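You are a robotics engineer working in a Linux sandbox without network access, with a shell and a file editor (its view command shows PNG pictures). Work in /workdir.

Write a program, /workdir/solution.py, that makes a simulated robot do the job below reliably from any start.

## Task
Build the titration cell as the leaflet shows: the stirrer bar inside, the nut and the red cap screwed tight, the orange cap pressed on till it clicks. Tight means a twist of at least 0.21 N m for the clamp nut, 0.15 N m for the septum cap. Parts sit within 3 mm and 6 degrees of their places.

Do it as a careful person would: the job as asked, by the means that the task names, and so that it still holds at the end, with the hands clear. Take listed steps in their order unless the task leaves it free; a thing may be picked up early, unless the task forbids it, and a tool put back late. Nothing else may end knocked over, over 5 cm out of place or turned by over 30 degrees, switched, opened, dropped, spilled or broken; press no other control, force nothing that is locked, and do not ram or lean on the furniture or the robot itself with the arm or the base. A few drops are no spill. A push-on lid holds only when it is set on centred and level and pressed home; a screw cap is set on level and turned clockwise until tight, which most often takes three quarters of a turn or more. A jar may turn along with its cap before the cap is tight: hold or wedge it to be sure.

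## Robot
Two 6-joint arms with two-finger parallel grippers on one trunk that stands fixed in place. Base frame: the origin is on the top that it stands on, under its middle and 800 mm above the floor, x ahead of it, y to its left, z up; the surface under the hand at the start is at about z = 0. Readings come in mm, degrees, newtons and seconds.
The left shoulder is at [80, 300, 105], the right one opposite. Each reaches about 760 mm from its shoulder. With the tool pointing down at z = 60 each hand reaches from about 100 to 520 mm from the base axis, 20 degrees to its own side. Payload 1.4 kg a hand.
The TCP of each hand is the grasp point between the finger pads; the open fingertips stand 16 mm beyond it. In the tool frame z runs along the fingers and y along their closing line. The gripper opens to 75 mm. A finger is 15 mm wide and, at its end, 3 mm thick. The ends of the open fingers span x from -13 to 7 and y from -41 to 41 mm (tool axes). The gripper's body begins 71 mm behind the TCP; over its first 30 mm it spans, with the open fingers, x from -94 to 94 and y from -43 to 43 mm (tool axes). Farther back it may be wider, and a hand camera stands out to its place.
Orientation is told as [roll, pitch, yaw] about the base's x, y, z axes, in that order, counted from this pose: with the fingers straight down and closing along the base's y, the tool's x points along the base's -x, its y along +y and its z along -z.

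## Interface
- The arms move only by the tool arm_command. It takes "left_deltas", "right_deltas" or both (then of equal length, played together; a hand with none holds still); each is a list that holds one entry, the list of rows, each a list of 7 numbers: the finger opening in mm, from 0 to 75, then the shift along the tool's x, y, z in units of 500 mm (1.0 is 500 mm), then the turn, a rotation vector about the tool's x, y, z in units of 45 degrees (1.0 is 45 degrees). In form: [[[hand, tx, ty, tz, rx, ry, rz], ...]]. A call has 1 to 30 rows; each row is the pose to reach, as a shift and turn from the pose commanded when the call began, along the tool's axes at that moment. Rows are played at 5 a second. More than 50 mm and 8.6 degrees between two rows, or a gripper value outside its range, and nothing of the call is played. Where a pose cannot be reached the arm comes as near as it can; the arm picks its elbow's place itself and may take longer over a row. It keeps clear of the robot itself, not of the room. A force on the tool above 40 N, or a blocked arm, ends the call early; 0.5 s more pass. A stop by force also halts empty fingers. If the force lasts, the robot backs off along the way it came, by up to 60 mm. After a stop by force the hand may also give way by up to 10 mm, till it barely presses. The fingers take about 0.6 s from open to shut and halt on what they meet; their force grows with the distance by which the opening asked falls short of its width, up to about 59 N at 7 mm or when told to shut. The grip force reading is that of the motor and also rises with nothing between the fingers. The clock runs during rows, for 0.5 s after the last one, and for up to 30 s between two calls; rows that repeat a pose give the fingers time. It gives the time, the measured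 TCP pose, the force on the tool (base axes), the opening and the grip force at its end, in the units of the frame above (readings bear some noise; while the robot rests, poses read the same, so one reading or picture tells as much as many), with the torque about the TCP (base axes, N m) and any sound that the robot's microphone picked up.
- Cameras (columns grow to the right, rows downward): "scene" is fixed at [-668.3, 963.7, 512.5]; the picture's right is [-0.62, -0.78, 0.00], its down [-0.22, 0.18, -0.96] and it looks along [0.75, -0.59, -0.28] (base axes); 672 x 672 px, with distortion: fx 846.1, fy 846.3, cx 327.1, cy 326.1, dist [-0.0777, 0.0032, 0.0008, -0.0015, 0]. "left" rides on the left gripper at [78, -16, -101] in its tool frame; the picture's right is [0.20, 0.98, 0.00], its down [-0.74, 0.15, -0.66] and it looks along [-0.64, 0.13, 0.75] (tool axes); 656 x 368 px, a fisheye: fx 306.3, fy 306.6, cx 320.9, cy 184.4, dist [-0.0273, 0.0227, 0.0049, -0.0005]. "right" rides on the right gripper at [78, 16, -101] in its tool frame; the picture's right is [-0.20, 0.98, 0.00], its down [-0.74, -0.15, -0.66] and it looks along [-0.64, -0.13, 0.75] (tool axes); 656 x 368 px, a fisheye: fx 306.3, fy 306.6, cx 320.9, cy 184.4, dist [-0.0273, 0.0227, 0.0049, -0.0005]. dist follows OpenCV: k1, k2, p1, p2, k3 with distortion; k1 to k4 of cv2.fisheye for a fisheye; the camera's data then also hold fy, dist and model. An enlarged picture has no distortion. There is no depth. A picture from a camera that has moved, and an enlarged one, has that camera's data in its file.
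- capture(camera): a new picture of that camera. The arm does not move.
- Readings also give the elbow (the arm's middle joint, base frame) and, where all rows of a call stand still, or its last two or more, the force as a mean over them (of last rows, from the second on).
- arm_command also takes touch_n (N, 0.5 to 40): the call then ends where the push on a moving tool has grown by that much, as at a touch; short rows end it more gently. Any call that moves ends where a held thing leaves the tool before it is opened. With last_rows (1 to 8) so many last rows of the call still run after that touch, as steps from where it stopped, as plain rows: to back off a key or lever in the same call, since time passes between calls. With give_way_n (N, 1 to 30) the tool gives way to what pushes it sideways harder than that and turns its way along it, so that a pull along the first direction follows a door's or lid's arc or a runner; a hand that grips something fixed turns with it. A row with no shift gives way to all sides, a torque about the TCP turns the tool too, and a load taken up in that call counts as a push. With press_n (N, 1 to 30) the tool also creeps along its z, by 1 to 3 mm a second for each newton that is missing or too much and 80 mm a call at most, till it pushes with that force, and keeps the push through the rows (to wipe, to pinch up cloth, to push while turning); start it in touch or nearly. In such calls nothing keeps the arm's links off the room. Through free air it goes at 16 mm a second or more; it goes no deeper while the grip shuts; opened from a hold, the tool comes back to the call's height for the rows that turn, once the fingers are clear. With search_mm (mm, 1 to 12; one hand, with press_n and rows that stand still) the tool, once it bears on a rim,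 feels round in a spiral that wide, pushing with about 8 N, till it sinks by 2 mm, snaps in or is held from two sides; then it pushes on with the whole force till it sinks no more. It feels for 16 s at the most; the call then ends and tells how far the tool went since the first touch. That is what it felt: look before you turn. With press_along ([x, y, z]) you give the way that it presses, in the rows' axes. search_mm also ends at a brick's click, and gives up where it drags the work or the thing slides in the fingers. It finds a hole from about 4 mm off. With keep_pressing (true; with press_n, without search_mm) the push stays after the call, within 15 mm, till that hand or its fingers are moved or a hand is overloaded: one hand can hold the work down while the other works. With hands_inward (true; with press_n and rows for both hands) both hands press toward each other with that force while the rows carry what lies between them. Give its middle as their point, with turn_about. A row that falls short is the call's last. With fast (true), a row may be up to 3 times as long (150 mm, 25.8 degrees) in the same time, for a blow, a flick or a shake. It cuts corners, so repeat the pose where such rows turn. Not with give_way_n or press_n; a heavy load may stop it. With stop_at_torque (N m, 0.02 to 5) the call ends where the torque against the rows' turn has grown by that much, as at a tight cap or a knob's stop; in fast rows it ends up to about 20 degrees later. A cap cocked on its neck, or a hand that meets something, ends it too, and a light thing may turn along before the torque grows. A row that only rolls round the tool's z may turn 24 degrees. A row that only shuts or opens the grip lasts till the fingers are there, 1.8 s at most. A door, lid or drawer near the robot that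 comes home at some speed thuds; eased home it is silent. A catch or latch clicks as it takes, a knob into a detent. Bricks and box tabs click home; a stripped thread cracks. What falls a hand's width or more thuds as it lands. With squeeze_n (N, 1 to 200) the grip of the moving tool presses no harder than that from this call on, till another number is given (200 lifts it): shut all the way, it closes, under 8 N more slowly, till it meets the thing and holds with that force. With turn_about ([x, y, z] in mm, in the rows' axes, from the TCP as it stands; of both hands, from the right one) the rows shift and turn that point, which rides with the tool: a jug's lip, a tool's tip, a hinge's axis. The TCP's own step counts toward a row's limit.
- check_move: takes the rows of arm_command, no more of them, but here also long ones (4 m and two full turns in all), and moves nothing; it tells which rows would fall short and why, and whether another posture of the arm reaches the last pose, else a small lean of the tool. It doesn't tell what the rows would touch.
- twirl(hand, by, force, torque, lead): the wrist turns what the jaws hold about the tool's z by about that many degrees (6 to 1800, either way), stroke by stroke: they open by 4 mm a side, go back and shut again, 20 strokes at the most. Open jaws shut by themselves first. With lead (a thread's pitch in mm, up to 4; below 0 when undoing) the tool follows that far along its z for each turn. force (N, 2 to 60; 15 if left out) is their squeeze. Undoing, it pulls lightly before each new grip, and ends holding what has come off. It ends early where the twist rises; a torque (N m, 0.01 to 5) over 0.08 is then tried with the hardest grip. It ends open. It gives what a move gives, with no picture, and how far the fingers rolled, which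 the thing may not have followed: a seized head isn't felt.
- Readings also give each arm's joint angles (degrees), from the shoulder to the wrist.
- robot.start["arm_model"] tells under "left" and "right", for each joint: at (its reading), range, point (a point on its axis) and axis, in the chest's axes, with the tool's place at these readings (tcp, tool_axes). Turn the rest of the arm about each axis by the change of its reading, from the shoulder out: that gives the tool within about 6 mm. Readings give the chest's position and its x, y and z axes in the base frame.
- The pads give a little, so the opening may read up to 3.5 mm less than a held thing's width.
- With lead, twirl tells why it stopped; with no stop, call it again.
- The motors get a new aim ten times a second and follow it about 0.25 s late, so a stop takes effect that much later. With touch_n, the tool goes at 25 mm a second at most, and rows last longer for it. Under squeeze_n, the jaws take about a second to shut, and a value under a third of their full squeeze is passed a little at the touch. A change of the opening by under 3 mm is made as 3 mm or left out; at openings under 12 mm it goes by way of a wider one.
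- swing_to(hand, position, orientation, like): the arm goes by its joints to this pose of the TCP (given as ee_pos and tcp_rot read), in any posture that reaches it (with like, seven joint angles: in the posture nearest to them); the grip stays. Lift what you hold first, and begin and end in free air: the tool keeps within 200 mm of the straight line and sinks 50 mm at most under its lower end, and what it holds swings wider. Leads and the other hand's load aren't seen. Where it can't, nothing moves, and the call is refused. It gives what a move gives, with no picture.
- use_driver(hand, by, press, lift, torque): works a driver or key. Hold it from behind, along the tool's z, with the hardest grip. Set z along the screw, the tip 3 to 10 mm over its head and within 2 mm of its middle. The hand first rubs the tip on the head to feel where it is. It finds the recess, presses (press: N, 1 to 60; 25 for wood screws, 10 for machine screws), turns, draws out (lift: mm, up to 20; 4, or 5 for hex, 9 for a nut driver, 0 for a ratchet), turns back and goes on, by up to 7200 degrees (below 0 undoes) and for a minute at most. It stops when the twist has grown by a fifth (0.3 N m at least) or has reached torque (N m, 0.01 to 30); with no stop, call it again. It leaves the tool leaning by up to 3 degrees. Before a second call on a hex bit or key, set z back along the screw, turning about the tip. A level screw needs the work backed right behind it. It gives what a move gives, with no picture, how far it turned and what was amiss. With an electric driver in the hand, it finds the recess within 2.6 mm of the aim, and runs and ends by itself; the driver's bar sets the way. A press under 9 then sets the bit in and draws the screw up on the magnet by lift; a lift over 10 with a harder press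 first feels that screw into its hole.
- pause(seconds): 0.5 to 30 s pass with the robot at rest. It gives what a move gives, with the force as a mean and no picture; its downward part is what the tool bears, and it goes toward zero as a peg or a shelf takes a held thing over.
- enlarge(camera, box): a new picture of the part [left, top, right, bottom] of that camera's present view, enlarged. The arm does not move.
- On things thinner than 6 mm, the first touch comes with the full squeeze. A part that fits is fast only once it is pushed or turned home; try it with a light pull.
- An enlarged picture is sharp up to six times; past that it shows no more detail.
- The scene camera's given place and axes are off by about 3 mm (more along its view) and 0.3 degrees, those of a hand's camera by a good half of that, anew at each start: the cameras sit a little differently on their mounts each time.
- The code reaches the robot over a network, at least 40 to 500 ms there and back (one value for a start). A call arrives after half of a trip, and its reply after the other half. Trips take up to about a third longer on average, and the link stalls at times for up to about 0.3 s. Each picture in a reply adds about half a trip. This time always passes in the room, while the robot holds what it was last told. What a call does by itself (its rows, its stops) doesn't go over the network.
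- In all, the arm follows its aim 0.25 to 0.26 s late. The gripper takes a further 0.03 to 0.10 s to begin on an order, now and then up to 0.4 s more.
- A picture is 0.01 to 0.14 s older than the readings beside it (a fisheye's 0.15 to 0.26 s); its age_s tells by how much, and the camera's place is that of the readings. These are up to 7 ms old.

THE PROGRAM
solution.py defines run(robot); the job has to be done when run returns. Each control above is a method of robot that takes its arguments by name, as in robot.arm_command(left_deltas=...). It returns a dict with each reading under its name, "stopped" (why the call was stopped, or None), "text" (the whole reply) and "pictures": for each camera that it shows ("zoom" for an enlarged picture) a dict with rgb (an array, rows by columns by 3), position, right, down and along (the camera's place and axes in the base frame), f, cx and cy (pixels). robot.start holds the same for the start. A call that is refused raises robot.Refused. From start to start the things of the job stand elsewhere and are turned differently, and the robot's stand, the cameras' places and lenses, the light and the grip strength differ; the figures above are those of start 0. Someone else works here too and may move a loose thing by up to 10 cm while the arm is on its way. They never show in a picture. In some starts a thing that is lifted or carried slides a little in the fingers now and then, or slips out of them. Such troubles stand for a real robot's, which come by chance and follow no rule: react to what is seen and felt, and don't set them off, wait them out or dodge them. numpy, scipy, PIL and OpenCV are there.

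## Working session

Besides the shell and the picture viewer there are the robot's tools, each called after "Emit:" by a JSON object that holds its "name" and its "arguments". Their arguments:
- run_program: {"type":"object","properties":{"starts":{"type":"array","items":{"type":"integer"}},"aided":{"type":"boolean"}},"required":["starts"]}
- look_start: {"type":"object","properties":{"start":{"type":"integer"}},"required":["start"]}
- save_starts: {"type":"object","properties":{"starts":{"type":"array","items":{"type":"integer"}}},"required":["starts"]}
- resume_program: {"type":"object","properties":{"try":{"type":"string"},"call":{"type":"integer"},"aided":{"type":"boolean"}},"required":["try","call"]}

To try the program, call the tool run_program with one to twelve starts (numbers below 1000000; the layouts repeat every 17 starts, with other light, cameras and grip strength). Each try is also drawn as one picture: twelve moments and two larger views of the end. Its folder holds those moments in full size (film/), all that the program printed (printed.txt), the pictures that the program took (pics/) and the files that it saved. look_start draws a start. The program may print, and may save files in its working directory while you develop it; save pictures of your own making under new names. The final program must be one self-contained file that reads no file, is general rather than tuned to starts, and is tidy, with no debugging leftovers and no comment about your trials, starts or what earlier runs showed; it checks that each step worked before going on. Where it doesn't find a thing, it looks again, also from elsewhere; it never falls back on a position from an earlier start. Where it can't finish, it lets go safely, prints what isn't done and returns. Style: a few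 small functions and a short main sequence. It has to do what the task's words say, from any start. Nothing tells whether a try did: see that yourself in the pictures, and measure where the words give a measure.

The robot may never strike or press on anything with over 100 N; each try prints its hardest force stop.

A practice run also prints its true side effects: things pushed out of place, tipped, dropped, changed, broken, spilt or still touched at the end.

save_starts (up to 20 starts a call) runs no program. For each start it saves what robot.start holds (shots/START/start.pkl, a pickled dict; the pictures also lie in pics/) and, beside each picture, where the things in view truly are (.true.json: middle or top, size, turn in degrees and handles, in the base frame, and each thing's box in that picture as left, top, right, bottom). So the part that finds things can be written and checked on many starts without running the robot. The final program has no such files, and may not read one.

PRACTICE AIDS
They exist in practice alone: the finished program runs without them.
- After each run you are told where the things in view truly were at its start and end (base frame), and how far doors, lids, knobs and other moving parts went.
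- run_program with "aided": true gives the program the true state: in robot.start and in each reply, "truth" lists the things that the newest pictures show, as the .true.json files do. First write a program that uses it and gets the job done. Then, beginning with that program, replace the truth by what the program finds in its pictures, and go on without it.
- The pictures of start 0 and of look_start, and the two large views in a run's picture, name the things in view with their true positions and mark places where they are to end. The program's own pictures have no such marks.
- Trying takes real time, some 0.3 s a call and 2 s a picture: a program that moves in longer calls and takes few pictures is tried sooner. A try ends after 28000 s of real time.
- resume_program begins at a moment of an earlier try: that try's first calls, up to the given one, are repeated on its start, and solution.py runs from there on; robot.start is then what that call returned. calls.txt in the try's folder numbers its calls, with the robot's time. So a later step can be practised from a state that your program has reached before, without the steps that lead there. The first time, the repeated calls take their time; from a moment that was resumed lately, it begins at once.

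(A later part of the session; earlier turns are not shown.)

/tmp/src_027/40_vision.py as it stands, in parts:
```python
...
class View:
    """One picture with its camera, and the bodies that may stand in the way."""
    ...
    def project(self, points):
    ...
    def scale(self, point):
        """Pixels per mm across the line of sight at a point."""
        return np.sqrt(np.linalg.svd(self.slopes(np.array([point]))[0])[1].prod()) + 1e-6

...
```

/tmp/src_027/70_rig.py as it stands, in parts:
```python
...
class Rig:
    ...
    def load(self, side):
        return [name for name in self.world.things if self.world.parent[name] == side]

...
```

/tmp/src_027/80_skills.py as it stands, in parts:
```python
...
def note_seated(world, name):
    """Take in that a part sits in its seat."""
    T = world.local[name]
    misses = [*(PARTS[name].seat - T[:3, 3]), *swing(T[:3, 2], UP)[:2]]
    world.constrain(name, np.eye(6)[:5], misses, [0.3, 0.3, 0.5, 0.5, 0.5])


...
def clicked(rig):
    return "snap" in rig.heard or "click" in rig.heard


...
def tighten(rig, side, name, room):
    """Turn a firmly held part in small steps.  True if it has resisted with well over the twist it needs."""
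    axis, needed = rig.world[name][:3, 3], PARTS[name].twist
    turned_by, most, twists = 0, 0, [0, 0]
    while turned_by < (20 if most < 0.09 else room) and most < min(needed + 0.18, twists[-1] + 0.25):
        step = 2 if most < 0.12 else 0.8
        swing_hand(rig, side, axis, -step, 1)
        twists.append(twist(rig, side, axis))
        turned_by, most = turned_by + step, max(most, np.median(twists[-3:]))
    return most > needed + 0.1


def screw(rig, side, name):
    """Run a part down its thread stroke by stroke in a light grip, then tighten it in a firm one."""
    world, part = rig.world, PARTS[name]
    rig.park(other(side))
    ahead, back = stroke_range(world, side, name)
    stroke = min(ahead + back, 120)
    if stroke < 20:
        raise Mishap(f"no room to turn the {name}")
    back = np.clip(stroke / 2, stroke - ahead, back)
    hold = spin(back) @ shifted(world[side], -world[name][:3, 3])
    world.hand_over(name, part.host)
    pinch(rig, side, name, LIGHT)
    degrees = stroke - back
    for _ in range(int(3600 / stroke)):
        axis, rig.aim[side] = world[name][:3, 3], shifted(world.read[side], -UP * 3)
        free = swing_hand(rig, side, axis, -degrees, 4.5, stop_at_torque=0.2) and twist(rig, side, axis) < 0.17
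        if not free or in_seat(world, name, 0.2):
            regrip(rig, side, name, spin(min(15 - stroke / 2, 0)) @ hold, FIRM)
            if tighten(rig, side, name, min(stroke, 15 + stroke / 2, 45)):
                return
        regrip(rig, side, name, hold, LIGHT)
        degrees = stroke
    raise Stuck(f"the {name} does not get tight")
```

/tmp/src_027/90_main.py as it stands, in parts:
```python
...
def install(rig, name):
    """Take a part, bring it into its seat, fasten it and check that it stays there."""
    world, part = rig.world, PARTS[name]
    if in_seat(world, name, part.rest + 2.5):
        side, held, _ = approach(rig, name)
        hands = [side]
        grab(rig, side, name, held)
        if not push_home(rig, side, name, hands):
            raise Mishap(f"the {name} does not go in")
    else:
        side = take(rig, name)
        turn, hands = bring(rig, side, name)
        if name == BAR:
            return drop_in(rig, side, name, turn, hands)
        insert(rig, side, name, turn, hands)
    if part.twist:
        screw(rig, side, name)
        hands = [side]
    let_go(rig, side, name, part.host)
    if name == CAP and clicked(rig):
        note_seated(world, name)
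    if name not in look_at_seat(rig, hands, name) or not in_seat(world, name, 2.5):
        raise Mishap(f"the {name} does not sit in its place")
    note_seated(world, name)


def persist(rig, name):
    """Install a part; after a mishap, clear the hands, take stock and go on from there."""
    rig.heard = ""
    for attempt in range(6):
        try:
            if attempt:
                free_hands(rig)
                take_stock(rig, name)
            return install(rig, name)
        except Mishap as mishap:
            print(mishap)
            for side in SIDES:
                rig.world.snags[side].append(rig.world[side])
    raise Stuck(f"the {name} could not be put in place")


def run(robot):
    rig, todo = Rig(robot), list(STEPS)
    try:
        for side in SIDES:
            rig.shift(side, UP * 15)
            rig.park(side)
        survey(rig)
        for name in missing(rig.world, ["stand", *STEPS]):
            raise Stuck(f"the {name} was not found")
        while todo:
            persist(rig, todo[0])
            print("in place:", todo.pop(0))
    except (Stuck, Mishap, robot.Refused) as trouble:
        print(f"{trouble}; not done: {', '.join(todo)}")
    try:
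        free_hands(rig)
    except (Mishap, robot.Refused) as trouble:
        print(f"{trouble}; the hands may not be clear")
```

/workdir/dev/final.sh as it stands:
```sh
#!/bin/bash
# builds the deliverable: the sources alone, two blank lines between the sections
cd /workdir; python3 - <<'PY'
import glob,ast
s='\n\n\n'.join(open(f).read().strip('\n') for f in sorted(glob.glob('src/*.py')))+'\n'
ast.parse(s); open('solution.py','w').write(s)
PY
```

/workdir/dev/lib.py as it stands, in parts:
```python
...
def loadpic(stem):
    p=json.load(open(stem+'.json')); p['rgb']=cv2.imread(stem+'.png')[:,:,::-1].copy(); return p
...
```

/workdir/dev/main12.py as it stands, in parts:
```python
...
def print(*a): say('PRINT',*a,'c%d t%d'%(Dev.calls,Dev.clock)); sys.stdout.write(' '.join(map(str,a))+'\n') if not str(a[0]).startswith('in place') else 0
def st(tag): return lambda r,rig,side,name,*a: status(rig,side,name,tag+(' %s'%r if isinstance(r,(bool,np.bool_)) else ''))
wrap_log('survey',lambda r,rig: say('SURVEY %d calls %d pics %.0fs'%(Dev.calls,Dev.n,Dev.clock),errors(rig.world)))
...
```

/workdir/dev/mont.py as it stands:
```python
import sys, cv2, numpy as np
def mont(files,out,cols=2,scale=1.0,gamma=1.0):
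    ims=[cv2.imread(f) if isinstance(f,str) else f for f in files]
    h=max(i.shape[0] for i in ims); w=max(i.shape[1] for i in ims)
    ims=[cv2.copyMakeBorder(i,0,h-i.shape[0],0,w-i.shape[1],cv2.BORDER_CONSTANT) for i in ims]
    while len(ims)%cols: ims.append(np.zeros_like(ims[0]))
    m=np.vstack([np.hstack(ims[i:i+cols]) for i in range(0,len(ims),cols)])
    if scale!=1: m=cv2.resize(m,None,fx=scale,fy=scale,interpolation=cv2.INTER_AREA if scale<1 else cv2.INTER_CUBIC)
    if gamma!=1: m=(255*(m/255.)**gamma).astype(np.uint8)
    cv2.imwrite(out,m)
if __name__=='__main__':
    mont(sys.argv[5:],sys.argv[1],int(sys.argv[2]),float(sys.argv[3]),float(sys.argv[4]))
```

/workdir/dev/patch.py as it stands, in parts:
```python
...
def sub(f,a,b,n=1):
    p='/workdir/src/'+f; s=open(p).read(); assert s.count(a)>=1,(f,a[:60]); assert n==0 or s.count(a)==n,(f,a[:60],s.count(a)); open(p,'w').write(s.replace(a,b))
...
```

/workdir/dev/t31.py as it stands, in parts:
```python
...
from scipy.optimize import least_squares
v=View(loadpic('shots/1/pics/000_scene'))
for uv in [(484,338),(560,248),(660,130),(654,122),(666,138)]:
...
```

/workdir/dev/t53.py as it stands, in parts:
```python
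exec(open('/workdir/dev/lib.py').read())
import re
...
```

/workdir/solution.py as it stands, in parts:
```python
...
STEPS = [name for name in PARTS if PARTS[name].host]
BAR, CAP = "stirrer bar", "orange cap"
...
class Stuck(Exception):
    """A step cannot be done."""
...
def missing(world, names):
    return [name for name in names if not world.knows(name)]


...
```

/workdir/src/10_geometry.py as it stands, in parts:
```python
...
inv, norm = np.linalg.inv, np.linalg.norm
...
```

```bash
cd /workdir && awk '/== clamp nut/{f=1} /== septum/{f=0} f' runs/026_start182/log.txt | grep -E 'turn|tighten|regrip|range' | tail -42 | cut -c1-130
```

```text
  turn -2.0 did -2.0 tw 0.06 True [-0.3, 0.6, 1.0] 53.1
  turn -2.0 did -2.0 tw 0.07 True [-1.1, 1.9, 0.7] 53.1
  turn -2.0 did -2.1 tw 0.08 True [-0.7, 2.6, -0.6] 52.8
  turn -2.0 did -2.0 tw -0.01 True [-0.3, 1.8, -0.4] 52.7
  turn -2.0 did -1.8 tw 0.02 True [0.5, 0.9, 0.6] 53.5
  turn -2.0 did -2.2 tw -0.01 True [0.3, -0.5, 0.9] 53.3
  turn -2.0 did -1.8 tw 0.04 True [-0.6, 0.2, 0.0] 52.8
  turn -2.0 did -2.2 tw 0.03 True [-1.5, 0.6, 0.4] 53.2
  tighten False c586 off seat [ 1.2 -0.4 -0. ] tilt 0.8 lag [ 0.2 -0.4 -0.1 -0.4 -0.2 -0.5] F [-1.5, 0.6, 0.4] [-0.1, 0.08, 0.03] 
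  regrip c595 off seat [ 1.2 -0.3 -0.3] tilt 0.8 lag [ 0.8 -0.1  2.2 -0.1 -0.4  0.2] F [0.5, 0.6, 0.7] [-0.05, 0.02, 0.02] q4 77 g
  turn -120.0 did -119.5 tw 0.06 True [-1.5, 0.3, -0.4] 8.6
  regrip c603 off seat [ 1.1 -0.5 -0.3] tilt 0.8 lag [ 0.1  0.  -0.3  0.1  0.  -0.1] F [1.6, -0.5, 0.3] [0.0, 0.07, 0.01] q4 69 g 
  turn -2.0 did -0.6 tw 0.16 True [1.4, -1.5, -0.1] 53.2
  turn -2.0 did -1.8 tw 0.18 True [2.1, -1.1, 0.1] 53.5
  turn -0.8 did -0.6 tw 0.24 True [1.1, 0.3, 0.4] 53.3
  turn -0.8 did -0.8 tw 0.24 True [2.4, -0.1, 0.3] 53.0
  turn -0.8 did -0.7 tw 0.21 True [1.7, -0.5, 0.5] 53.0
  turn -0.8 did -1.0 tw 0.25 True [1.9, -0.5, -0.3] 52.9
  turn -0.8 did -0.5 tw 0.25 True [3.1, -1.9, -0.4] 53.0
  turn -0.8 did -0.6 tw 0.31 True [1.7, -1.2, 0.0] 53.1
  turn -0.8 did -0.8 tw 0.29 True [1.1, -1.0, -0.4] 53.0
  turn -0.8 did -0.6 tw 0.31 True [2.3, -0.5, 0.2] 52.4
  turn -0.8 did -0.9 tw 0.34 True [2.1, -0.8, -0.1] 52.5
  turn -0.8 did -0.5 tw 0.31 True [2.0, -0.3, 0.6] 52.9
  turn -0.8 did -0.9 tw 0.38 True [0.9, -0.6, -0.6] 52.9
  turn -0.8 did -0.8 tw 0.37 True [2.2, -1.0, -0.3] 52.8
  turn -0.8 did -0.7 tw 0.43 True [1.6, -0.9, -0.7] 53.3
  turn -0.8 did -0.9 tw 0.38 True [0.6, -0.9, 0.0] 53.3
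  turn -0.8 did -1.0 tw 0.37 True [0.7, -1.7, -0.8] 53.3
  turn -0.8 did -0.6 tw 0.38 True [1.2, -0.1, -0.3] 53.0
  turn -0.8 did -1.3 tw 0.34 True [0.3, -0.7, 0.0] 53.0
  turn -0.8 did -0.8 tw 0.29 True [0.3, -1.3, 0.0] 52.8
  turn -0.8 did -0.9 tw 0.29 True [-0.3, -0.8, 0.4] 52.9
  turn -0.8 did -0.7 tw 0.27 True [0.6, -1.5, -0.3] 53.2
  turn -0.8 did -1.0 tw 0.26 True [0.0, -0.9, -0.4] 52.8
  turn -0.8 did -0.9 tw 0.29 True [0.0, 1.4, -0.3] 52.9
  turn -0.8 did -0.7 tw 0.18 True [0.3, 0.5, -0.4] 53.2
  turn -0.8 did -1.3 tw 0.18 True [-0.4, 0.6, -0.5] 53.4
  turn -0.8 did -0.9 tw 0.18 True [-0.2, -0.7, 0.0] 52.9
  turn -0.8 did -0.7 tw 0.15 True [-0.7, -0.2, 0.5] 53.4
  turn -0.8 did -1.4 tw 0.10 True [-1.4, 0.2, -0.1] 52.5
  tighten True c632 off seat [ 1.1 -0.5 -0.3] tilt 0.8 lag [-0.5 -0.2 -0.4  0.4  0.3 -0.6] F [-1.4, 0.2, -0.1] [0.05, -0.1, 0.1] q
```

```bash
cd /workdir && python3 - <<'EOF'
exec(open('/workdir/dev/patch.py').read())
sub('80_skills.py','''"""Turn a firmly held part in small steps.  True if it has resisted with well over the twist it needs."""''',
 '''"""Turn a firmly held part in small steps, to well over the twist it needs.  Returns the twist reached."""''')
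sub('80_skills.py','''    return most > needed + 0.1
''','''    return most
''')
sub('80_skills.py','''            if tighten(rig, side, name, min(stroke, 15 + stroke / 2, 45)):
                return
''','''            reached = tighten(rig, side, name, min(stroke, 15 + stroke / 2, 45))
            if reached > part.twist + 0.1:
                print(f"tight: {name}, {reached:.2f} N m")
                return
''')
sub('90_main.py','''    if name == CAP and clicked(rig):
        note_seated(world, name)
''','''    if name == CAP and clicked(rig):
        print("clicked:", name)
        note_seated(world, name)
''')
sub('90_main.py','''        except Mishap as mishap:
            print(mishap)''','''        except (Mishap, rig.robot.Refused) as mishap:
            print(mishap)''')
sub('90_main.py','''        for name in missing(rig.world, ["stand", *STEPS]):
            raise Stuck(f"the {name} was not found")
''','''        unseen = missing(rig.world, ["stand", *STEPS])
        if unseen:
            raise Stuck(f"not found: {', '.join(unseen)}")
''')
sub('90_main.py','''    except (Stuck, Mishap, robot.Refused) as trouble:
        print(f"{trouble}; not done''','''    except Exception as trouble:  # whatever it is, the hands have to let go
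        print(f"{trouble}; not done''')
s=open('dev/main12.py').read()
s=s.replace("(' %s'%r if isinstance(r,(bool,np.bool_)) else '')","(' %s'%r if isinstance(r,(bool,np.bool_)) else ' %.2f'%r if isinstance(r,float) else '')")
open('dev/main12.py','w').write(s)
EOF
dev/final.sh; md5sum solution.py; (python3 dev/t18.py /workdir/dev/main12.py 3 > /tmp/d3.txt 2>&1 & python3 dev/t18.py /workdir/dev/main12.py 11 > /tmp/d11.txt 2>&1; wait); grep -c 'in place' /tmp/dry3/log.txt /tmp/dry11/log.txt; grep -v -i -E 'warning|_mean|ret =' /tmp/d3.txt | cut -c1-200; awk 'length>120' solution.py | wc -l; tail -22 solution.py; cp solution.py dev/final_v1.py
```

```text
cdbd613d78d4eba20813e0ac9bf46c1d  solution.py
/tmp/dry3/log.txt:10
/tmp/dry11/log.txt:10
tight: clamp nut, 0.50 N m
tight: red cap, 0.50 N m
clicked: orange cap
0
    raise Stuck(f"the {name} could not be put in place")


def run(robot):
    rig, todo = Rig(robot), list(STEPS)
    try:
        for side in SIDES:
            rig.shift(side, UP * 15)
            rig.park(side)
        survey(rig)
        unseen = missing(rig.world, ["stand", *STEPS])
        if unseen:
            raise Stuck(f"not found: {', '.join(unseen)}")
        while todo:
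            persist(rig, todo[0])
            print("in place:", todo.pop(0))
    except Exception as trouble:  # whatever it is, the hands have to let go
        print(f"{trouble}; not done: {', '.join(todo)}")
    try:
        free_hands(rig)
    except (Mishap, robot.Refused) as trouble:
        print(f"{trouble}; the hands may not be clear")
```

Emit:
{"name": "run_program", "arguments": {"starts": [307,308,309,310,311,312,313,314,315,316,317,318], "aided": false}}

```text
start 307: the program ran to its end; ended at 2443 s after 1270 calls; force stops 0; side effects: none; picture: runs/029_start307/film.png
truly, at the start (base frame, mm): titration stand middle [173.0, -11.0, 67.0], turned 117.0 degrees; cell lid middle [331.0, 177.0, 24.0], turned -115.0 degrees; stirrer bar middle [301.0, -155.0, 15.0], turned -35.0 degrees; septum middle [438.0, -400.0, 8.0], turned -64.0 degrees; yellow stopper middle [545.0, -362.0, 16.0], turned -105.0 degrees; blue indicator electrode middle [391.0, -239.0, 65.0], turned -75.0 degrees; green generator electrode middle [519.0, -276.0, 49.0], turned 161.0 degrees; drying tube middle [406.0, -293.0, 69.0], turned -75.0 degrees; clamp nut middle [449.0, 243.0, 9.0], turned -92.0 degrees; septum cap middle [280.0, 390.0, 11.0], turned 50.0 degrees; drying tube cap middle [291.0, 294.0, 8.0], turned -4.0 degrees; electrode holder middle [391.0, -239.0, 25.0], turned -75.0 degrees; stopper holder middle [260.0, -290.0, 11.0], turned -90.0 degrees; leaflet middle [583.0, 218.0, 133.0], turned -90.0 degrees
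truly, at the end (base frame, mm): titration stand middle [168.0, -66.0, 67.0], turned 118.0 degrees; cell lid middle [164.0, -68.0, 129.0], turned 118.0 degrees; septum middle [205.0, -47.0, 154.0], turned -4.0 degrees; yellow stopper middle [150.0, -51.0, 140.0], turned -114.0 degrees; blue indicator electrode middle [171.0, -90.0, 121.0], turned -25.0 degrees; green generator electrode middle [178.0, -61.0, 121.0], turned -149.0 degrees; drying tube middle [178.0, -61.0, 189.0], turned -17.0 degrees; clamp nut middle [119.0, -92.0, 135.0], turned -168.0 degrees; septum cap middle [205.0, -47.0, 155.0], turned -46.0 degrees; drying tube cap middle [178.0, -61.0, 219.0], turned -106.0 degrees; stopper holder middle [260.0, -290.0, 11.0], turned -90.0 degrees; electrode holder middle [391.0, -239.0, 25.0], turned -75.0 degrees
the stand is not where it was
in place: stirrer bar
in place: lid
tight: clamp nut, 0.40 N m
in place: clamp nut
in place: septum
tight: red cap, 0.33 N m
in place: red cap
in place: yellow stopper
in place: blue electrode
in place: green electrode
in place: drying tube
clicked: orange cap
in place: orange cap

start 308: the program ran to its end; ended at 2578 s after 1328 calls; force stops 0; side effects: none; picture: runs/029_start308/film.png
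truly, at the start (base frame, mm): titration stand middle [340.0, 150.0, 67.0], turned -90.0 degrees; cell lid middle [287.0, 553.0, 24.0], turned -121.0 degrees; stirrer bar middle [447.0, 149.0, 15.0], turned -32.0 degrees; septum middle [434.0, -2.0, 8.0], turned 132.0 degrees; yellow stopper middle [453.0, -150.0, 16.0], turned -166.0 degrees; blue indicator electrode middle [381.0, -110.0, 65.0], turned -91.0 degrees; green generator electrode middle [129.0, -179.0, 49.0], turned -71.0 degrees; drying tube middle [380.0, -166.0, 69.0], turned -91.0 degrees; clamp nut middle [222.0, 217.0, 9.0], turned -77.0 degrees; septum cap middle [263.0, 299.0, 11.0], turned -78.0 degrees; drying tube cap middle [375.0, 41.0, 8.0], turned -56.0 degrees; electrode holder middle [381.0, -110.0, 25.0], turned -91.0 degrees; leaflet middle [563.0, 464.0, 133.0], turned -85.0 degrees; stopper holder middle [260.0, -90.0, 11.0], turned -90.0 degrees
truly, at the end (base frame, mm): titration stand middle [340.0, 150.0, 67.0], turned -90.0 degrees; cell lid middle [346.0, 149.0, 129.0], turned -90.0 degrees; stirrer bar middle [321.0, 152.0, 50.0], turned -117.0 degrees; yellow stopper middle [350.0, 128.0, 140.0], turned -166.0 degrees; blue indicator electrode middle [350.0, 171.0, 121.0], turned -58.0 degrees; green generator electrode middle [330.0, 149.0, 121.0], turned 61.0 degrees; drying tube middle [331.0, 149.0, 189.0], turned -59.0 degrees; clamp nut middle [396.0, 150.0, 135.0], turned 10.0 degrees; septum cap middle [299.0, 149.0, 155.0], turned -153.0 degrees; drying tube cap middle [331.0, 149.0, 219.0], turned -104.0 degrees; leaflet middle [563.0, 464.0, 133.0], turned -85.0 degrees
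in place: stirrer bar
in place: lid
tight: clamp nut, 0.42 N m
in place: clamp nut
in place: septum
tight: red cap, 0.33 N m
in place: red cap
in place: yellow stopper
in place: blue electrode
the green electrode slipped out of the fingers
in place: green electrode
in place: drying tube
clicked: orange cap
in place: orange cap

start 309: the program ran to its end; ended at 2726 s after 1582 calls; force stops 0; side effects: none; picture: runs/029_start309/film.png
truly, at the start (base frame, mm): titration stand middle [413.0, -133.0, 67.0], turned 46.0 degrees; cell lid middle [164.0, -134.0, 24.0], turned 110.0 degrees; stirrer bar middle [174.0, -418.0, 15.0], turned -109.0 degrees; septum middle [170.0, -309.0, 8.0], turned 16.0 degrees; yellow stopper middle [262.0, -258.0, 16.0], turned 120.0 degrees; blue indicator electrode middle [355.0, -371.0, 65.0], turned -105.0 degrees; green generator electrode middle [362.0, 50.0, 49.0], turned 25.0 degrees; drying tube middle [340.0, -425.0, 69.0], turned -105.0 degrees; clamp nut middle [-1.0, 147.0, 9.0], turned -30.0 degrees; septum cap middle [296.0, 45.0, 11.0], turned -119.0 degrees; drying tube cap middle [265.0, 229.0, 8.0], turned 47.0 degrees; leaflet middle [516.0, 239.0, 133.0], turned -88.0 degrees; electrode holder middle [355.0, -371.0, 25.0], turned -105.0 degrees; stopper holder middle [210.0, -340.0, 11.0], turned -90.0 degrees
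truly, at the end (base frame, mm): titration stand middle [467.0, -40.0, 67.0], turned 19.0 degrees; cell lid middle [465.0, -35.0, 129.0], turned 19.0 degrees; stirrer bar middle [456.0, -62.0, 50.0], turned -141.0 degrees; septum middle [479.0, -80.0, 154.0], turned -65.0 degrees; yellow stopper middle [484.0, -24.0, 140.0], turned -179.0 degrees; blue indicator electrode middle [443.0, -38.0, 121.0], turned -55.0 degrees; green generator electrode middle [469.0, -50.0, 121.0], turned 38.0 degrees; drying tube middle [469.0, -50.0, 189.0], turned -53.0 degrees; clamp nut middle [449.0, 13.0, 135.0], turned -42.0 degrees; septum cap middle [480.0, -80.0, 155.0], turned -115.0 degrees; drying tube cap middle [469.0, -50.0, 219.0], turned 9.0 degrees; electrode holder middle [355.0, -371.0, 25.0], turned -105.0 degrees; stopper holder middle [210.0, -340.0, 11.0], turned -90.0 degrees; leaflet middle [521.0, 268.0, 133.0], turned -88.0 degrees
in place: stirrer bar
in place: lid
tight: clamp nut, 0.41 N m
in place: clamp nut
the left hand does not get at the septum
in place: septum
tight: red cap, 0.36 N m
in place: red cap
in place: yellow stopper
in place: blue electrode
in place: green electrode
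in place: drying tube
clicked: orange cap
in place: orange cap

start 310: the program ran to its end; ended at 2379 s after 1254 calls; force stops 0; side effects: none; picture: runs/029_start310/film.png
truly, at the start (base frame, mm): titration stand middle [304.0, 15.0, 67.0], turned 10.0 degrees; cell lid middle [376.0, 271.0, 24.0], turned -25.0 degrees; stirrer bar middle [194.0, -146.0, 15.0], turned -71.0 degrees; septum middle [301.0, -192.0, 8.0], turned 99.0 degrees; yellow stopper middle [188.0, -255.0, 9.0], turned 95.0 degrees; blue indicator electrode middle [367.0, -204.0, 65.0], turned -83.0 degrees; green generator electrode middle [507.0, -133.0, 49.0], turned 115.0 degrees; drying tube middle [374.0, -260.0, 69.0], turned -83.0 degrees; clamp nut middle [183.0, 175.0, 9.0], turned -96.0 degrees; septum cap middle [299.0, 152.0, 11.0], turned -164.0 degrees; drying tube cap middle [128.0, -45.0, 8.0], turned 93.0 degrees; electrode holder middle [367.0, -204.0, 25.0], turned -83.0 degrees; leaflet middle [578.0, 368.0, 133.0], turned -91.0 degrees; stopper holder middle [250.0, -188.0, 11.0], turned -82.0 degrees
truly, at the end (base frame, mm): titration stand middle [303.0, 15.0, 67.0], turned 10.0 degrees; cell lid middle [303.0, 22.0, 129.0], turned 11.0 degrees; stirrer bar middle [300.0, -3.0, 50.0], turned -38.0 degrees; septum middle [311.0, -25.0, 154.0], turned 61.0 degrees; yellow stopper middle [324.0, 29.0, 140.0], turned -2.0 degrees; blue indicator electrode middle [280.0, 22.0, 121.0], turned -51.0 degrees; green generator electrode middle [306.0, 6.0, 121.0], turned -154.0 degrees; drying tube middle [306.0, 6.0, 189.0], turned -42.0 degrees; clamp nut middle [293.0, 71.0, 135.0], turned 153.0 degrees; septum cap middle [311.0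, -25.0, 155.0], turned 175.0 degrees; drying tube cap middle [306.0, 6.0, 219.0], turned 146.0 degrees; stopper holder middle [250.0, -188.0, 11.0], turned -82.0 degrees; electrode holder middle [367.0, -204.0, 25.0], turned -83.0 degrees; leaflet middle [578.0, 368.0, 133.0], turned -91.0 degrees
in place: stirrer bar
in place: lid
tight: clamp nut, 0.43 N m
in place: clamp nut
in place: septum
tight: red cap, 0.35 N m
in place: red cap
in place: yellow stopper
in place: blue electrode
in place: green electrode
in place: drying tube
clicked: orange cap
in place: orange cap

start 311: the program ran to its end; ended at 2691 s after 1235 calls; force stops 0; side effects: none; picture: runs/029_start311/film.png
truly, at the start (base frame, mm): titration stand middle [316.0, -57.0, 67.0], turned -81.0 degrees; cell lid middle [263.0, 214.0, 24.0], turned 179.0 degrees; stirrer bar middle [110.0, -176.0, 15.0], turned 9.0 degrees; septum middle [160.0, -476.0, 8.0], turned -97.0 degrees; yellow stopper middle [129.0, -137.0, 16.0], turned 117.0 degrees; blue indicator electrode middle [396.0, -325.0, 65.0], turned -64.0 degrees; green generator electrode middle [214.0, -213.0, 49.0], turned -78.0 degrees; drying tube middle [425.0, -372.0, 69.0], turned -58.0 degrees; clamp nut middle [63.0, -120.0, 9.0], turned 79.0 degrees; septum cap middle [260.0, 59.0, 11.0], turned 35.0 degrees; drying tube cap middle [152.0, 205.0, 8.0], turned -19.0 degrees; electrode holder middle [395.0, -325.0, 25.0], turned -57.0 degrees; stopper holder middle [210.0, -340.0, 11.0], turned -90.0 degrees; leaflet middle [532.0, 97.0, 133.0], turned -90.0 degrees
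truly, at the end (base frame, mm): titration stand middle [316.0, -56.0, 67.0], turned -81.0 degrees; cell lid middle [322.0, -55.0, 129.0], turned -81.0 degrees; stirrer bar middle [299.0, -63.0, 50.0], turned -51.0 degrees; yellow stopper middle [329.0, -77.0, 140.0], turned 139.0 degrees; blue indicator electrode middle [323.0, -33.0, 121.0], turned -23.0 degrees; green generator electrode middle [307.0, -58.0, 121.0], turned -47.0 degrees; drying tube middle [307.0, -57.0, 189.0], turned -7.0 degrees; clamp nut middle [372.0, -47.0, 135.0], turned 67.0 degrees; septum cap middle [276.0, -62.0, 155.0], turned 22.0 degrees; drying tube cap middle [307.0, -57.0, 219.0], turned 35.0 degrees; stopper holder middle [210.0, -340.0, 11.0], turned -90.0 degrees; electrode holder middle [395.0, -325.0, 25.0], turned -57.0 degrees
in place: stirrer bar
in place: lid
tight: clamp nut, 0.42 N m
in place: clamp nut
in place: septum
tight: red cap, 0.34 N m
in place: red cap
in place: yellow stopper
in place: blue electrode
in place: green electrode
in place: drying tube
clicked: orange cap
in place: orange cap

start 312: the program ran to its end; ended at 2954 s after 1318 calls; force stops 0; side effects: none; picture: runs/029_start312/film.png
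truly, at the start (base frame, mm): titration stand middle [353.0, -87.0, 67.0], turned -166.0 degrees; cell lid middle [339.0, 112.0, 24.0], turned -162.0 degrees; stirrer bar middle [187.0, -424.0, 15.0], turned -121.0 degrees; septum middle [170.0, -372.0, 8.0], turned 27.0 degrees; yellow stopper middle [290.0, -260.0, 16.0], turned 104.0 degrees; blue indicator electrode middle [478.0, -353.0, 65.0], turned -96.0 degrees; green generator electrode middle [311.0, -493.0, 49.0], turned 23.0 degrees; drying tube middle [472.0, -409.0, 69.0], turned -96.0 degrees; clamp nut middle [192.0, -93.0, 9.0], turned -179.0 degrees; septum cap middle [437.0, 162.0, 11.0], turned -22.0 degrees; drying tube cap middle [195.0, 69.0, 8.0], turned -97.0 degrees; leaflet middle [581.0, 155.0, 133.0], turned -89.0 degrees; stopper holder middle [260.0, -390.0, 11.0], turned -90.0 degrees; electrode holder middle [478.0, -353.0, 25.0], turned -96.0 degrees
truly, at the end (base frame, mm): titration stand middle [404.0, -59.0, 67.0], turned -168.0 degrees; cell lid middle [405.0, -65.0, 129.0], turned -167.0 degrees; stirrer bar middle [402.0, -51.0, 50.0], turned -61.0 degrees; septum middle [394.0, -19.0, 154.0], turned 153.0 degrees; yellow stopper middle [384.0, -74.0, 140.0], turned 145.0 degrees; blue indicator electrode middle [427.0, -64.0, 121.0], turned -54.0 degrees; green generator electrode middle [401.0, -49.0, 121.0], turned 162.0 degrees; drying tube middle [401.0, -49.0, 189.0], turned -54.0 degrees; clamp nut middle [416.0, -114.0, 135.0], turned 157.0 degrees; septum cap middle [394.0, -19.0, 155.0], turned -68.0 degrees; drying tube cap middle [401.0, -49.0, 219.0], turned -129.0 degrees; stopper holder middle [260.0, -390.0, 11.0], turned -90.0 degrees; electrode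 holder middle [478.0, -353.0, 25.0], turned -96.0 degrees
in place: stirrer bar
in place: lid
tight: clamp nut, 0.39 N m
in place: clamp nut
in place: septum
tight: red cap, 0.36 N m
in place: red cap
in place: yellow stopper
in place: blue electrode
the green electrode slipped out of the fingers
in place: green electrode
in place: drying tube
clicked: orange cap
in place: orange cap

start 313: the program ran to its end; ended at 2229 s after 1297 calls; force stops 0; side effects: none; picture: runs/029_start313/film.png
truly, at the start (base frame, mm): titration stand middle [346.0, 80.0, 67.0], turned -86.0 degrees; cell lid middle [356.0, 272.0, 24.0], turned -92.0 degrees; stirrer bar middle [228.0, 56.0, 15.0], turned 67.0 degrees; septum middle [309.0, -330.0, 8.0], turned -23.0 degrees; yellow stopper middle [134.0, -157.0, 16.0], turned 24.0 degrees; blue indicator electrode middle [489.0, -64.0, 65.0], turned -89.0 degrees; green generator electrode middle [232.0, -37.0, 49.0], turned -76.0 degrees; drying tube middle [490.0, -120.0, 69.0], turned -89.0 degrees; clamp nut middle [242.0, 242.0, 9.0], turned -34.0 degrees; septum cap middle [419.0, 368.0, 11.0], turned 90.0 degrees; drying tube cap middle [323.0, 434.0, 8.0], turned 144.0 degrees; leaflet middle [572.0, 343.0, 133.0], turned -90.0 degrees; stopper holder middle [260.0, -190.0, 11.0], turned -90.0 degrees; electrode holder middle [489.0, -64.0, 25.0], turned -89.0 degrees
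truly, at the end (base frame, mm): titration stand middle [349.0, -13.0, 67.0], turned -87.0 degrees; cell lid middle [355.0, -13.0, 129.0], turned -87.0 degrees; stirrer bar middle [330.0, -22.0, 50.0], turned -129.0 degrees; yellow stopper middle [360.0, -35.0, 140.0], turned 56.0 degrees; blue indicator electrode middle [357.0, 9.0, 121.0], turned -78.0 degrees; green generator electrode middle [339.0, -14.0, 121.0], turned -106.0 degrees; drying tube middle [339.0, -14.0, 189.0], turned -87.0 degrees; clamp nut middle [405.0, -10.0, 135.0], turned 175.0 degrees; septum cap middle [308.0, -16.0, 155.0], turned 24.0 degrees; drying tube cap middle [339.0, -14.0, 219.0], turned 77.0 degrees; stopper holder middle [260.0, -190.0, 11.0], turned -90.0 degrees; leaflet middle [572.0, 343.0, 133.0], turned -90.0 degrees
in place: stirrer bar
in place: lid
tight: clamp nut, 0.41 N m
in place: clamp nut
in place: septum
tight: red cap, 0.35 N m
in place: red cap
in place: yellow stopper
in place: blue electrode
in place: green electrode
in place: drying tube
clicked: orange cap
in place: orange cap

start 314: the program ran to its end; ended at 2418 s after 1340 calls; force stops 0; side effects: none; picture: runs/029_start314/film.png
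truly, at the start (base frame, mm): titration stand middle [366.0, -28.0, 67.0], turned 168.0 degrees; cell lid middle [197.0, 175.0, 24.0], turned 87.0 degrees; stirrer bar middle [434.0, -293.0, 15.0], turned -32.0 degrees; septum middle [182.0, -355.0, 8.0], turned -148.0 degrees; yellow stopper middle [185.0, -189.0, 16.0], turned 117.0 degrees; blue indicator electrode middle [345.0, -240.0, 65.0], turned -96.0 degrees; green generator electrode middle [141.0, -197.0, 49.0], turned 101.0 degrees; drying tube middle [339.0, -295.0, 69.0], turned -96.0 degrees; clamp nut middle [392.0, 331.0, 9.0], turned -4.0 degrees; septum cap middle [321.0, 367.0, 11.0], turned 38.0 degrees; drying tube cap middle [217.0, -40.0, 8.0], turned -100.0 degrees; electrode holder middle [345.0, -240.0, 25.0], turned -96.0 degrees; leaflet middle [570.0, 264.0, 133.0], turned -92.0 degrees; stopper holder middle [260.0, -290.0, 11.0], turned -90.0 degrees
truly, at the end (base frame, mm): titration stand middle [363.0, -29.0, 67.0], turned 166.0 degrees; cell lid middle [361.0, -35.0, 129.0], turned 166.0 degrees; stirrer bar middle [352.0, -11.0, 50.0], turned 135.0 degrees; septum middle [372.0, 11.0, 154.0], turned -145.0 degrees; yellow stopper middle [339.0, -33.0, 140.0], turned 140.0 degrees; blue indicator electrode middle [381.0, -44.0, 121.0], turned -69.0 degrees; green generator electrode middle [365.0, -19.0, 121.0], turned 86.0 degrees; drying tube middle [365.0, -19.0, 189.0], turned -51.0 degrees; clamp nut middle [349.0, -83.0, 135.0], turned -77.0 degrees; septum cap middle [372.0, 11.0, 155.0], turned -22.0 degrees; drying tube cap middle [365.0, -19.0, 219.0], turned -105.0 degrees; stopper holder middle [260.0, -290.0, 11.0], turned -90.0 degrees; electrode holder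 middle [345.0, -240.0, 25.0], turned -96.0 degrees; leaflet middle [570.0, 264.0, 133.0], turned -92.0 degrees
in place: stirrer bar
in place: lid
tight: clamp nut, 0.40 N m
in place: clamp nut
in place: septum
tight: red cap, 0.34 N m
in place: red cap
in place: yellow stopper
in place: blue electrode
in place: green electrode
in place: drying tube
clicked: orange cap
in place: orange cap

start 315: the program ran to its end; ended at 2546 s after 1273 calls; force stops 0; side effects: none; picture: runs/029_start315/film.png
truly, at the start (base frame, mm): titration stand middle [340.0, -150.0, 67.0], turned -90.0 degrees; cell lid middle [113.0, -129.0, 24.0], turned -155.0 degrees; stirrer bar middle [343.0, -246.0, 15.0], turned 35.0 degrees; septum middle [297.0, -313.0, 8.0], turned -13.0 degrees; yellow stopper middle [377.0, -460.0, 16.0], turned 8.0 degrees; blue indicator electrode middle [474.0, -285.0, 65.0], turned -99.0 degrees; green generator electrode middle [467.0, -153.0, 49.0], turned -96.0 degrees; drying tube middle [465.0, -341.0, 69.0], turned -99.0 degrees; clamp nut middle [568.0, -96.0, 9.0], turned -27.0 degrees; septum cap middle [329.0, 254.0, 11.0], turned -113.0 degrees; drying tube cap middle [197.0, -341.0, 8.0], turned -161.0 degrees; electrode holder middle [473.0, -285.0, 25.0], turned -99.0 degrees; stopper holder middle [260.0, -390.0, 11.0], turned -90.0 degrees; leaflet middle [582.0, 167.0, 133.0], turned -89.0 degrees
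truly, at the end (base frame, mm): titration stand middle [366.0, -107.0, 67.0], turned -92.0 degrees; cell lid middle [372.0, -107.0, 129.0], turned -91.0 degrees; stirrer bar middle [350.0, -109.0, 50.0], turned 119.0 degrees; yellow stopper middle [376.0, -129.0, 140.0], turned 19.0 degrees; blue indicator electrode middle [376.0, -85.0, 121.0], turned -69.0 degrees; green generator electrode middle [356.0, -107.0, 121.0], turned -137.0 degrees; drying tube middle [357.0, -107.0, 189.0], turned -60.0 degrees; clamp nut middle [421.0, -108.0, 135.0], turned -61.0 degrees; septum cap middle [325.0, -106.0, 155.0], turned -169.0 degrees; drying tube cap middle [357.0, -107.0, 219.0], turned -62.0 degrees; stopper holder middle [260.0, -390.0, 11.0], turned -90.0 degrees; electrode holder middle [473.0, -285.0, 25.0], turned -99.0 degrees
in place: stirrer bar
in place: lid
tight: clamp nut, 0.40 N m
in place: clamp nut
in place: septum
tight: red cap, 0.36 N m
in place: red cap
in place: yellow stopper
in place: blue electrode
in place: green electrode
in place: drying tube
clicked: orange cap
in place: orange cap

start 316: the program ran to its end; ended at 2281 s after 1277 calls; force stops 0; side effects: none; picture: runs/029_start316/film.png
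truly, at the start (base frame, mm): titration stand middle [373.0, -35.0, 67.0], turned -29.0 degrees; cell lid middle [241.0, 205.0, 24.0], turned -33.0 degrees; stirrer bar middle [102.0, 103.0, 15.0], turned -40.0 degrees; septum middle [149.0, -310.0, 8.0], turned -60.0 degrees; yellow stopper middle [193.0, -70.0, 16.0], turned 118.0 degrees; blue indicator electrode middle [318.0, -258.0, 65.0], turned -104.0 degrees; green generator electrode middle [142.0, 71.0, 49.0], turned 34.0 degrees; drying tube middle [304.0, -312.0, 69.0], turned -104.0 degrees; clamp nut middle [232.0, 34.0, 9.0], turned 162.0 degrees; septum cap middle [276.0, 374.0, 11.0], turned 14.0 degrees; drying tube cap middle [234.0, 90.0, 8.0], turned -132.0 degrees; electrode holder middle [318.0, -258.0, 25.0], turned -104.0 degrees; leaflet middle [533.0, 329.0, 133.0], turned -90.0 degrees; stopper holder middle [210.0, -240.0, 11.0], turned -90.0 degrees
truly, at the end (base frame, mm): titration stand middle [373.0, -35.0, 67.0], turned -29.0 degrees; cell lid middle [376.0, -30.0, 129.0], turned -29.0 degrees; stirrer bar middle [361.0, -50.0, 50.0], turned -49.0 degrees; yellow stopper middle [398.0, -38.0, 140.0], turned 91.0 degrees; blue indicator electrode middle [359.0, -16.0, 121.0], turned -73.0 degrees; green generator electrode middle [369.0, -44.0, 121.0], turned 23.0 degrees; drying tube middle [369.0, -44.0, 189.0], turned -57.0 degrees; clamp nut middle [400.0, 13.0, 135.0], turned 138.0 degrees; septum cap middle [353.0, -71.0, 155.0], turned -97.0 degrees; drying tube cap middle [369.0, -44.0, 219.0], turned -129.0 degrees; electrode holder middle [318.0, -258.0, 25.0], turned -104.0 degrees; stopper holder middle [210.0, -240.0, 11.0], turned -90.0 degrees; leaflet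 middle [533.0, 329.0, 133.0], turned -90.0 degrees
in place: stirrer bar
in place: lid
tight: clamp nut, 0.42 N m
in place: clamp nut
in place: septum
tight: red cap, 0.33 N m
in place: red cap
in place: yellow stopper
in place: blue electrode
in place: green electrode
in place: drying tube
clicked: orange cap
in place: orange cap

start 317: the program ran to its end; ended at 2436 s after 1187 calls; force stops 0; side effects: none; picture: runs/029_start317/film.png
truly, at the start (base frame, mm): titration stand middle [194.0, -93.0, 67.0], turned -78.0 degrees; cell lid middle [135.0, 100.0, 24.0], turned 6.0 degrees; stirrer bar middle [357.0, -451.0, 15.0], turned 150.0 degrees; septum middle [299.0, -494.0, 8.0], turned 65.0 degrees; yellow stopper middle [352.0, -90.0, 16.0], turned 129.0 degrees; blue indicator electrode middle [406.0, -329.0, 65.0], turned -84.0 degrees; green generator electrode middle [333.0, 9.0, 49.0], turned -91.0 degrees; drying tube middle [412.0, -384.0, 69.0], turned -84.0 degrees; clamp nut middle [284.0, 76.0, 9.0], turned -75.0 degrees; septum cap middle [398.0, -144.0, 11.0], turned -2.0 degrees; drying tube cap middle [345.0, -171.0, 8.0], turned 96.0 degrees; leaflet middle [508.0, 224.0, 133.0], turned -88.0 degrees; stopper holder middle [210.0, -340.0, 11.0], turned -90.0 degrees; electrode holder middle [406.0, -329.0, 25.0], turned -84.0 degrees
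truly, at the end (base frame, mm): titration stand middle [194.0, -93.0, 67.0], turned -78.0 degrees; cell lid middle [200.0, -92.0, 129.0], turned -78.0 degrees; stirrer bar middle [177.0, -98.0, 50.0], turned -32.0 degrees; septum middle [155.0, -102.0, 154.0], turned -174.0 degrees; yellow stopper middle [209.0, -112.0, 140.0], turned 142.0 degrees; blue indicator electrode middle [199.0, -69.0, 121.0], turned -13.0 degrees; green generator electrode middle [185.0, -95.0, 121.0], turned -151.0 degrees; drying tube middle [184.0, -94.0, 189.0], turned -14.0 degrees; clamp nut middle [249.0, -81.0, 135.0], turned -76.0 degrees; septum cap middle [154.0, -101.0, 155.0], turned -10.0 degrees; drying tube cap middle [184.0, -94.0, 219.0], turned 118.0 degrees; stopper holder middle [210.0, -340.0, 11.0], turned -90.0 degrees; electrode holder middle [406.0, -329.0, 25.0], turned -84.0 degrees; leaflet middle [508.0, 224.0, 133.0], turned -88.0 degrees
in place: stirrer bar
in place: lid
tight: clamp nut, 0.41 N m
in place: clamp nut
in place: septum
tight: red cap, 0.36 N m
in place: red cap
in place: yellow stopper
in place: blue electrode
in place: green electrode
in place: drying tube
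clicked: orange cap
in place: orange cap

start 318: the program ran to its end; ended at 2543 s after 1205 calls; force stops 0; side effects: none; picture: runs/029_start318/film.png
truly, at the start (base frame, mm): titration stand middle [286.0, 29.0, 67.0], turned -44.0 degrees; cell lid middle [318.0, 304.0, 24.0], turned 124.0 degrees; stirrer bar middle [461.0, -25.0, 15.0], turned -77.0 degrees; septum middle [320.0, -211.0, 8.0], turned 17.0 degrees; yellow stopper middle [511.0, -164.0, 16.0], turned 140.0 degrees; blue indicator electrode middle [372.0, -182.0, 65.0], turned -87.0 degrees; green generator electrode middle [457.0, -276.0, 49.0], turned 105.0 degrees; drying tube middle [375.0, -238.0, 69.0], turned -87.0 degrees; clamp nut middle [435.0, 300.0, 9.0], turned 108.0 degrees; septum cap middle [131.0, 81.0, 11.0], turned 111.0 degrees; drying tube cap middle [448.0, -87.0, 8.0], turned 14.0 degrees; electrode holder middle [372.0, -182.0, 25.0], turned -87.0 degrees; leaflet middle [579.0, 350.0, 133.0], turned -90.0 degrees; stopper holder middle [260.0, -190.0, 11.0], turned -90.0 degrees
truly, at the end (base frame, mm): titration stand middle [286.0, 29.0, 67.0], turned -44.0 degrees; cell lid middle [290.0, 33.0, 129.0], turned -44.0 degrees; stirrer bar middle [288.0, 24.0, 50.0], turned -113.0 degrees; yellow stopper middle [309.0, 21.0, 140.0], turned -175.0 degrees; blue indicator electrode middle [277.0, 51.0, 121.0], turned -51.0 degrees; green generator electrode middle [279.0, 22.0, 121.0], turned 170.0 degrees; drying tube middle [280.0, 22.0, 189.0], turned -43.0 degrees; clamp nut middle [325.0, 69.0, 135.0], turned 36.0 degrees; septum cap middle [258.0, -1.0, 155.0], turned 68.0 degrees; drying tube cap middle [280.0, 22.0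, 219.0], turned -31.0 degrees; stopper holder middle [260.0, -190.0, 11.0], turned -90.0 degrees; electrode holder middle [372.0, -182.0, 25.0], turned -87.0 degrees; leaflet middle [579.0, 350.0, 133.0], turned -90.0 degrees
in place: stirrer bar
in place: lid
tight: clamp nut, 0.40 N m
in place: clamp nut
in place: septum
tight: red cap, 0.34 N m
in place: red cap
in place: yellow stopper
in place: blue electrode
in place: green electrode
in place: drying tube
clicked: orange cap
in place: orange cap
```

```bash
cd /workdir; ls runs/029_start309/film runs/029_start309/pics | head -30; ls runs/029_start309/pics | wc -l; ls runs/029_start309/pics | sed 's/^[0-9]*_//' | sort | uniq -c; cat runs/029_start309/pics/$(ls runs/029_start309/pics | grep json | sed -n 5p) | head -c 700; head -30 runs/029_start309/calls.txt | tr '\n' ';'
```

```text
runs/029_start309/film:
00_0s.png
01_49s.png
02_133s.png
03_229s.png
04_447s.png
05_692s.png
06_950s.png
07_1169s.png
08_1604s.png
09_1975s.png
10_2560s.png
11_2726s.png

runs/029_start309/pics:
000_left.json
000_left.png
000_right.json
000_right.png
000_scene.json
000_scene.png
013_left.json
013_left.png
017_left.json
017_left.png
020_left.json
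020_left.png
026_left.json
026_left.png
031_left.json
766
     22 left.json
     22 left.png
     21 right.json
     21 right.png
      1 scene.json
      1 scene.png
    339 zoom.json
    339 zoom.png
{"position": [163.3, 55.2, 357.4], "right": [-0.7826, 0.3962, -0.4803], "down": [0.1247, 0.8555, 0.5026], "along": [0.61, 0.3334, -0.7188], "f": 306.3, "cx": 320.9, "cy": 184.4, "fy": 306.6, "dist": [-0.0273, 0.0227, 0.0049, -0.0005], "model": "fisheye", "age_s": 0.237}1 1.2 s arm_command;2 1.4 s check_move;3 5.9 s arm_command;4 7.1 s arm_command;5 7.2 s check_move;6 11.8 s arm_command;7 11.9 s check_move;8 18.5 s arm_command;9 20.3 s arm_command;10 20.3 s capture;11 22.4 s check_move;12 25.9 s arm_command;13 26.0 s capture;14 27.6 s check_move;15 29.7 s arm_command;16 29.7 s capture;17 32.0 s check_move;18 38.6 s arm_command;19 43.6 s arm_command;20 43.7 s capture;21 46.2 s check_move;22 48.8 s arm_command;23 48.9 s capture;24 50.8 s check_move;25 55.0 s arm_command;26 55.1 s check_move;27 61.7 s arm_command;28 63.5 s arm_command;29 63.5 s capture;30 67.5 s check_move;
```

View /workdir/runs/029_start309/film.png

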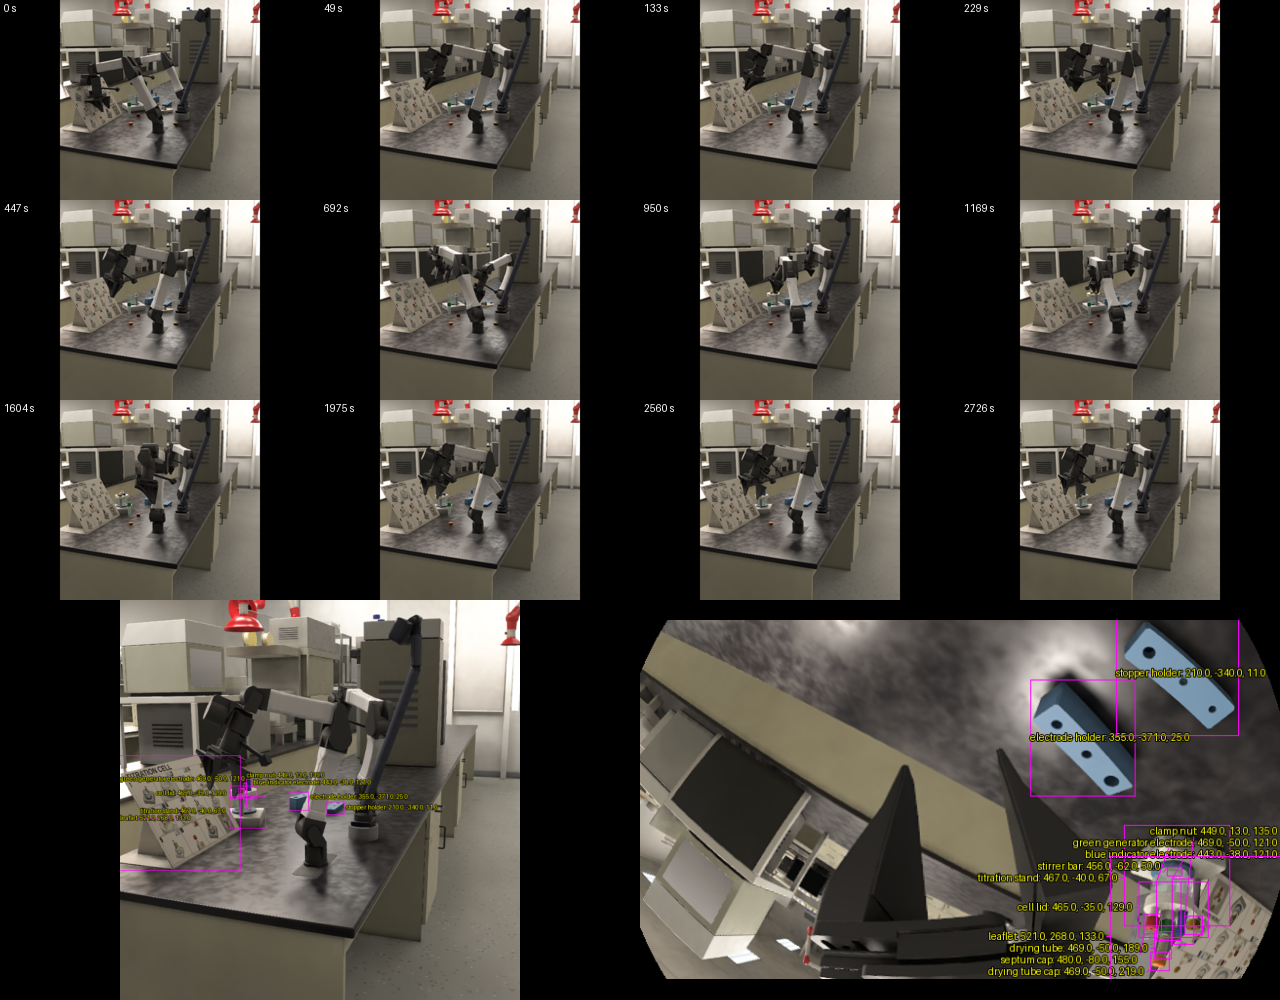

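```bash
cd /workdir && cat > dev/filmcrop.py <<'EOF'
"""filmcrop.py run x y out : the film frames cropped round a place on the bench"""
exec(open('/workdir/dev/lib.py').read())
import os
run,x,y,out=sys.argv[1],float(sys.argv[2]),float(sys.argv[3]),sys.argv[4]
v=View(loadpic(run+'/pics/000_scene')); c=v.project(np.array([x,y,80.])); h=int(190*v.scale(np.array([x,y,80.])))
tiles=[]
for f in sorted(glob.glob(run+'/film/*.png')):
    im=cv2.imread(f); k=im.shape[1]/v.size[0]
    t=cv2.resize(cv2.getRectSubPix(im,(int(2*h*k),int(2*h*k)),(float(c[0]*k),float(c[1]*k))),(300,300),interpolation=cv2.INTER_CUBIC)
    cv2.putText(t,os.path.basename(f)[3:-4],(4,18),0,.6,(0,255,255),2); tiles.append(t)
cv2.imwrite(out,np.vstack([np.hstack(tiles[i:i+4]) for i in (0,4,8)]))
EOF
python3 dev/filmcrop.py runs/029_start309 430 -90 /tmp/f309.png
grep -h -o "^truth.*" runs/026_start182/log.txt | head -0
python3 - <<'EOF'
import glob,pickle,numpy as np,os
# did the stand move in the aided runs?
for r in sorted(glob.glob('/workdir/runs/02[3-7]_*')):
    fs=sorted(glob.glob(r+'/dbg/*.pkl')); last=None; ev=[]
    for f in fs:
        try: d=pickle.load(open(f,'rb'))
        except Exception as e: ev.append(str(e)[:40]); break
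        tr=d['truth']; tr=tr.values() if isinstance(tr,dict) else tr
        for t in tr:
            if t['name']=='titration stand':
                c=np.array(t['centre'][:2])
                if last is not None and np.linalg.norm(c-last)>2.5: ev.append((os.path.basename(f)[:3],(c-last).tolist()))
                last=c
    print(os.path.basename(r),len(fs),ev)
EOF
```

```text
023_start139 304 []
023_start153 309 []
023_start154 301 []
023_start158 322 []
023_start160 325 []
023_start161 339 []
024_start163 227 []
024_start164 152 []
024_start166 338 []
024_start169 296 []
025_start172 284 []
025_start174 306 []
025_start176 308 []
025_start179 398 []
025_start180 243 []
025_start181 318 []
026_start182 299 []
026_start184 279 []
026_start185 292 []
026_start191 313 []
026_start196 298 []
026_start197 331 []
027_start198 520 []
027_start203 231 []
027_start214 122 []
```

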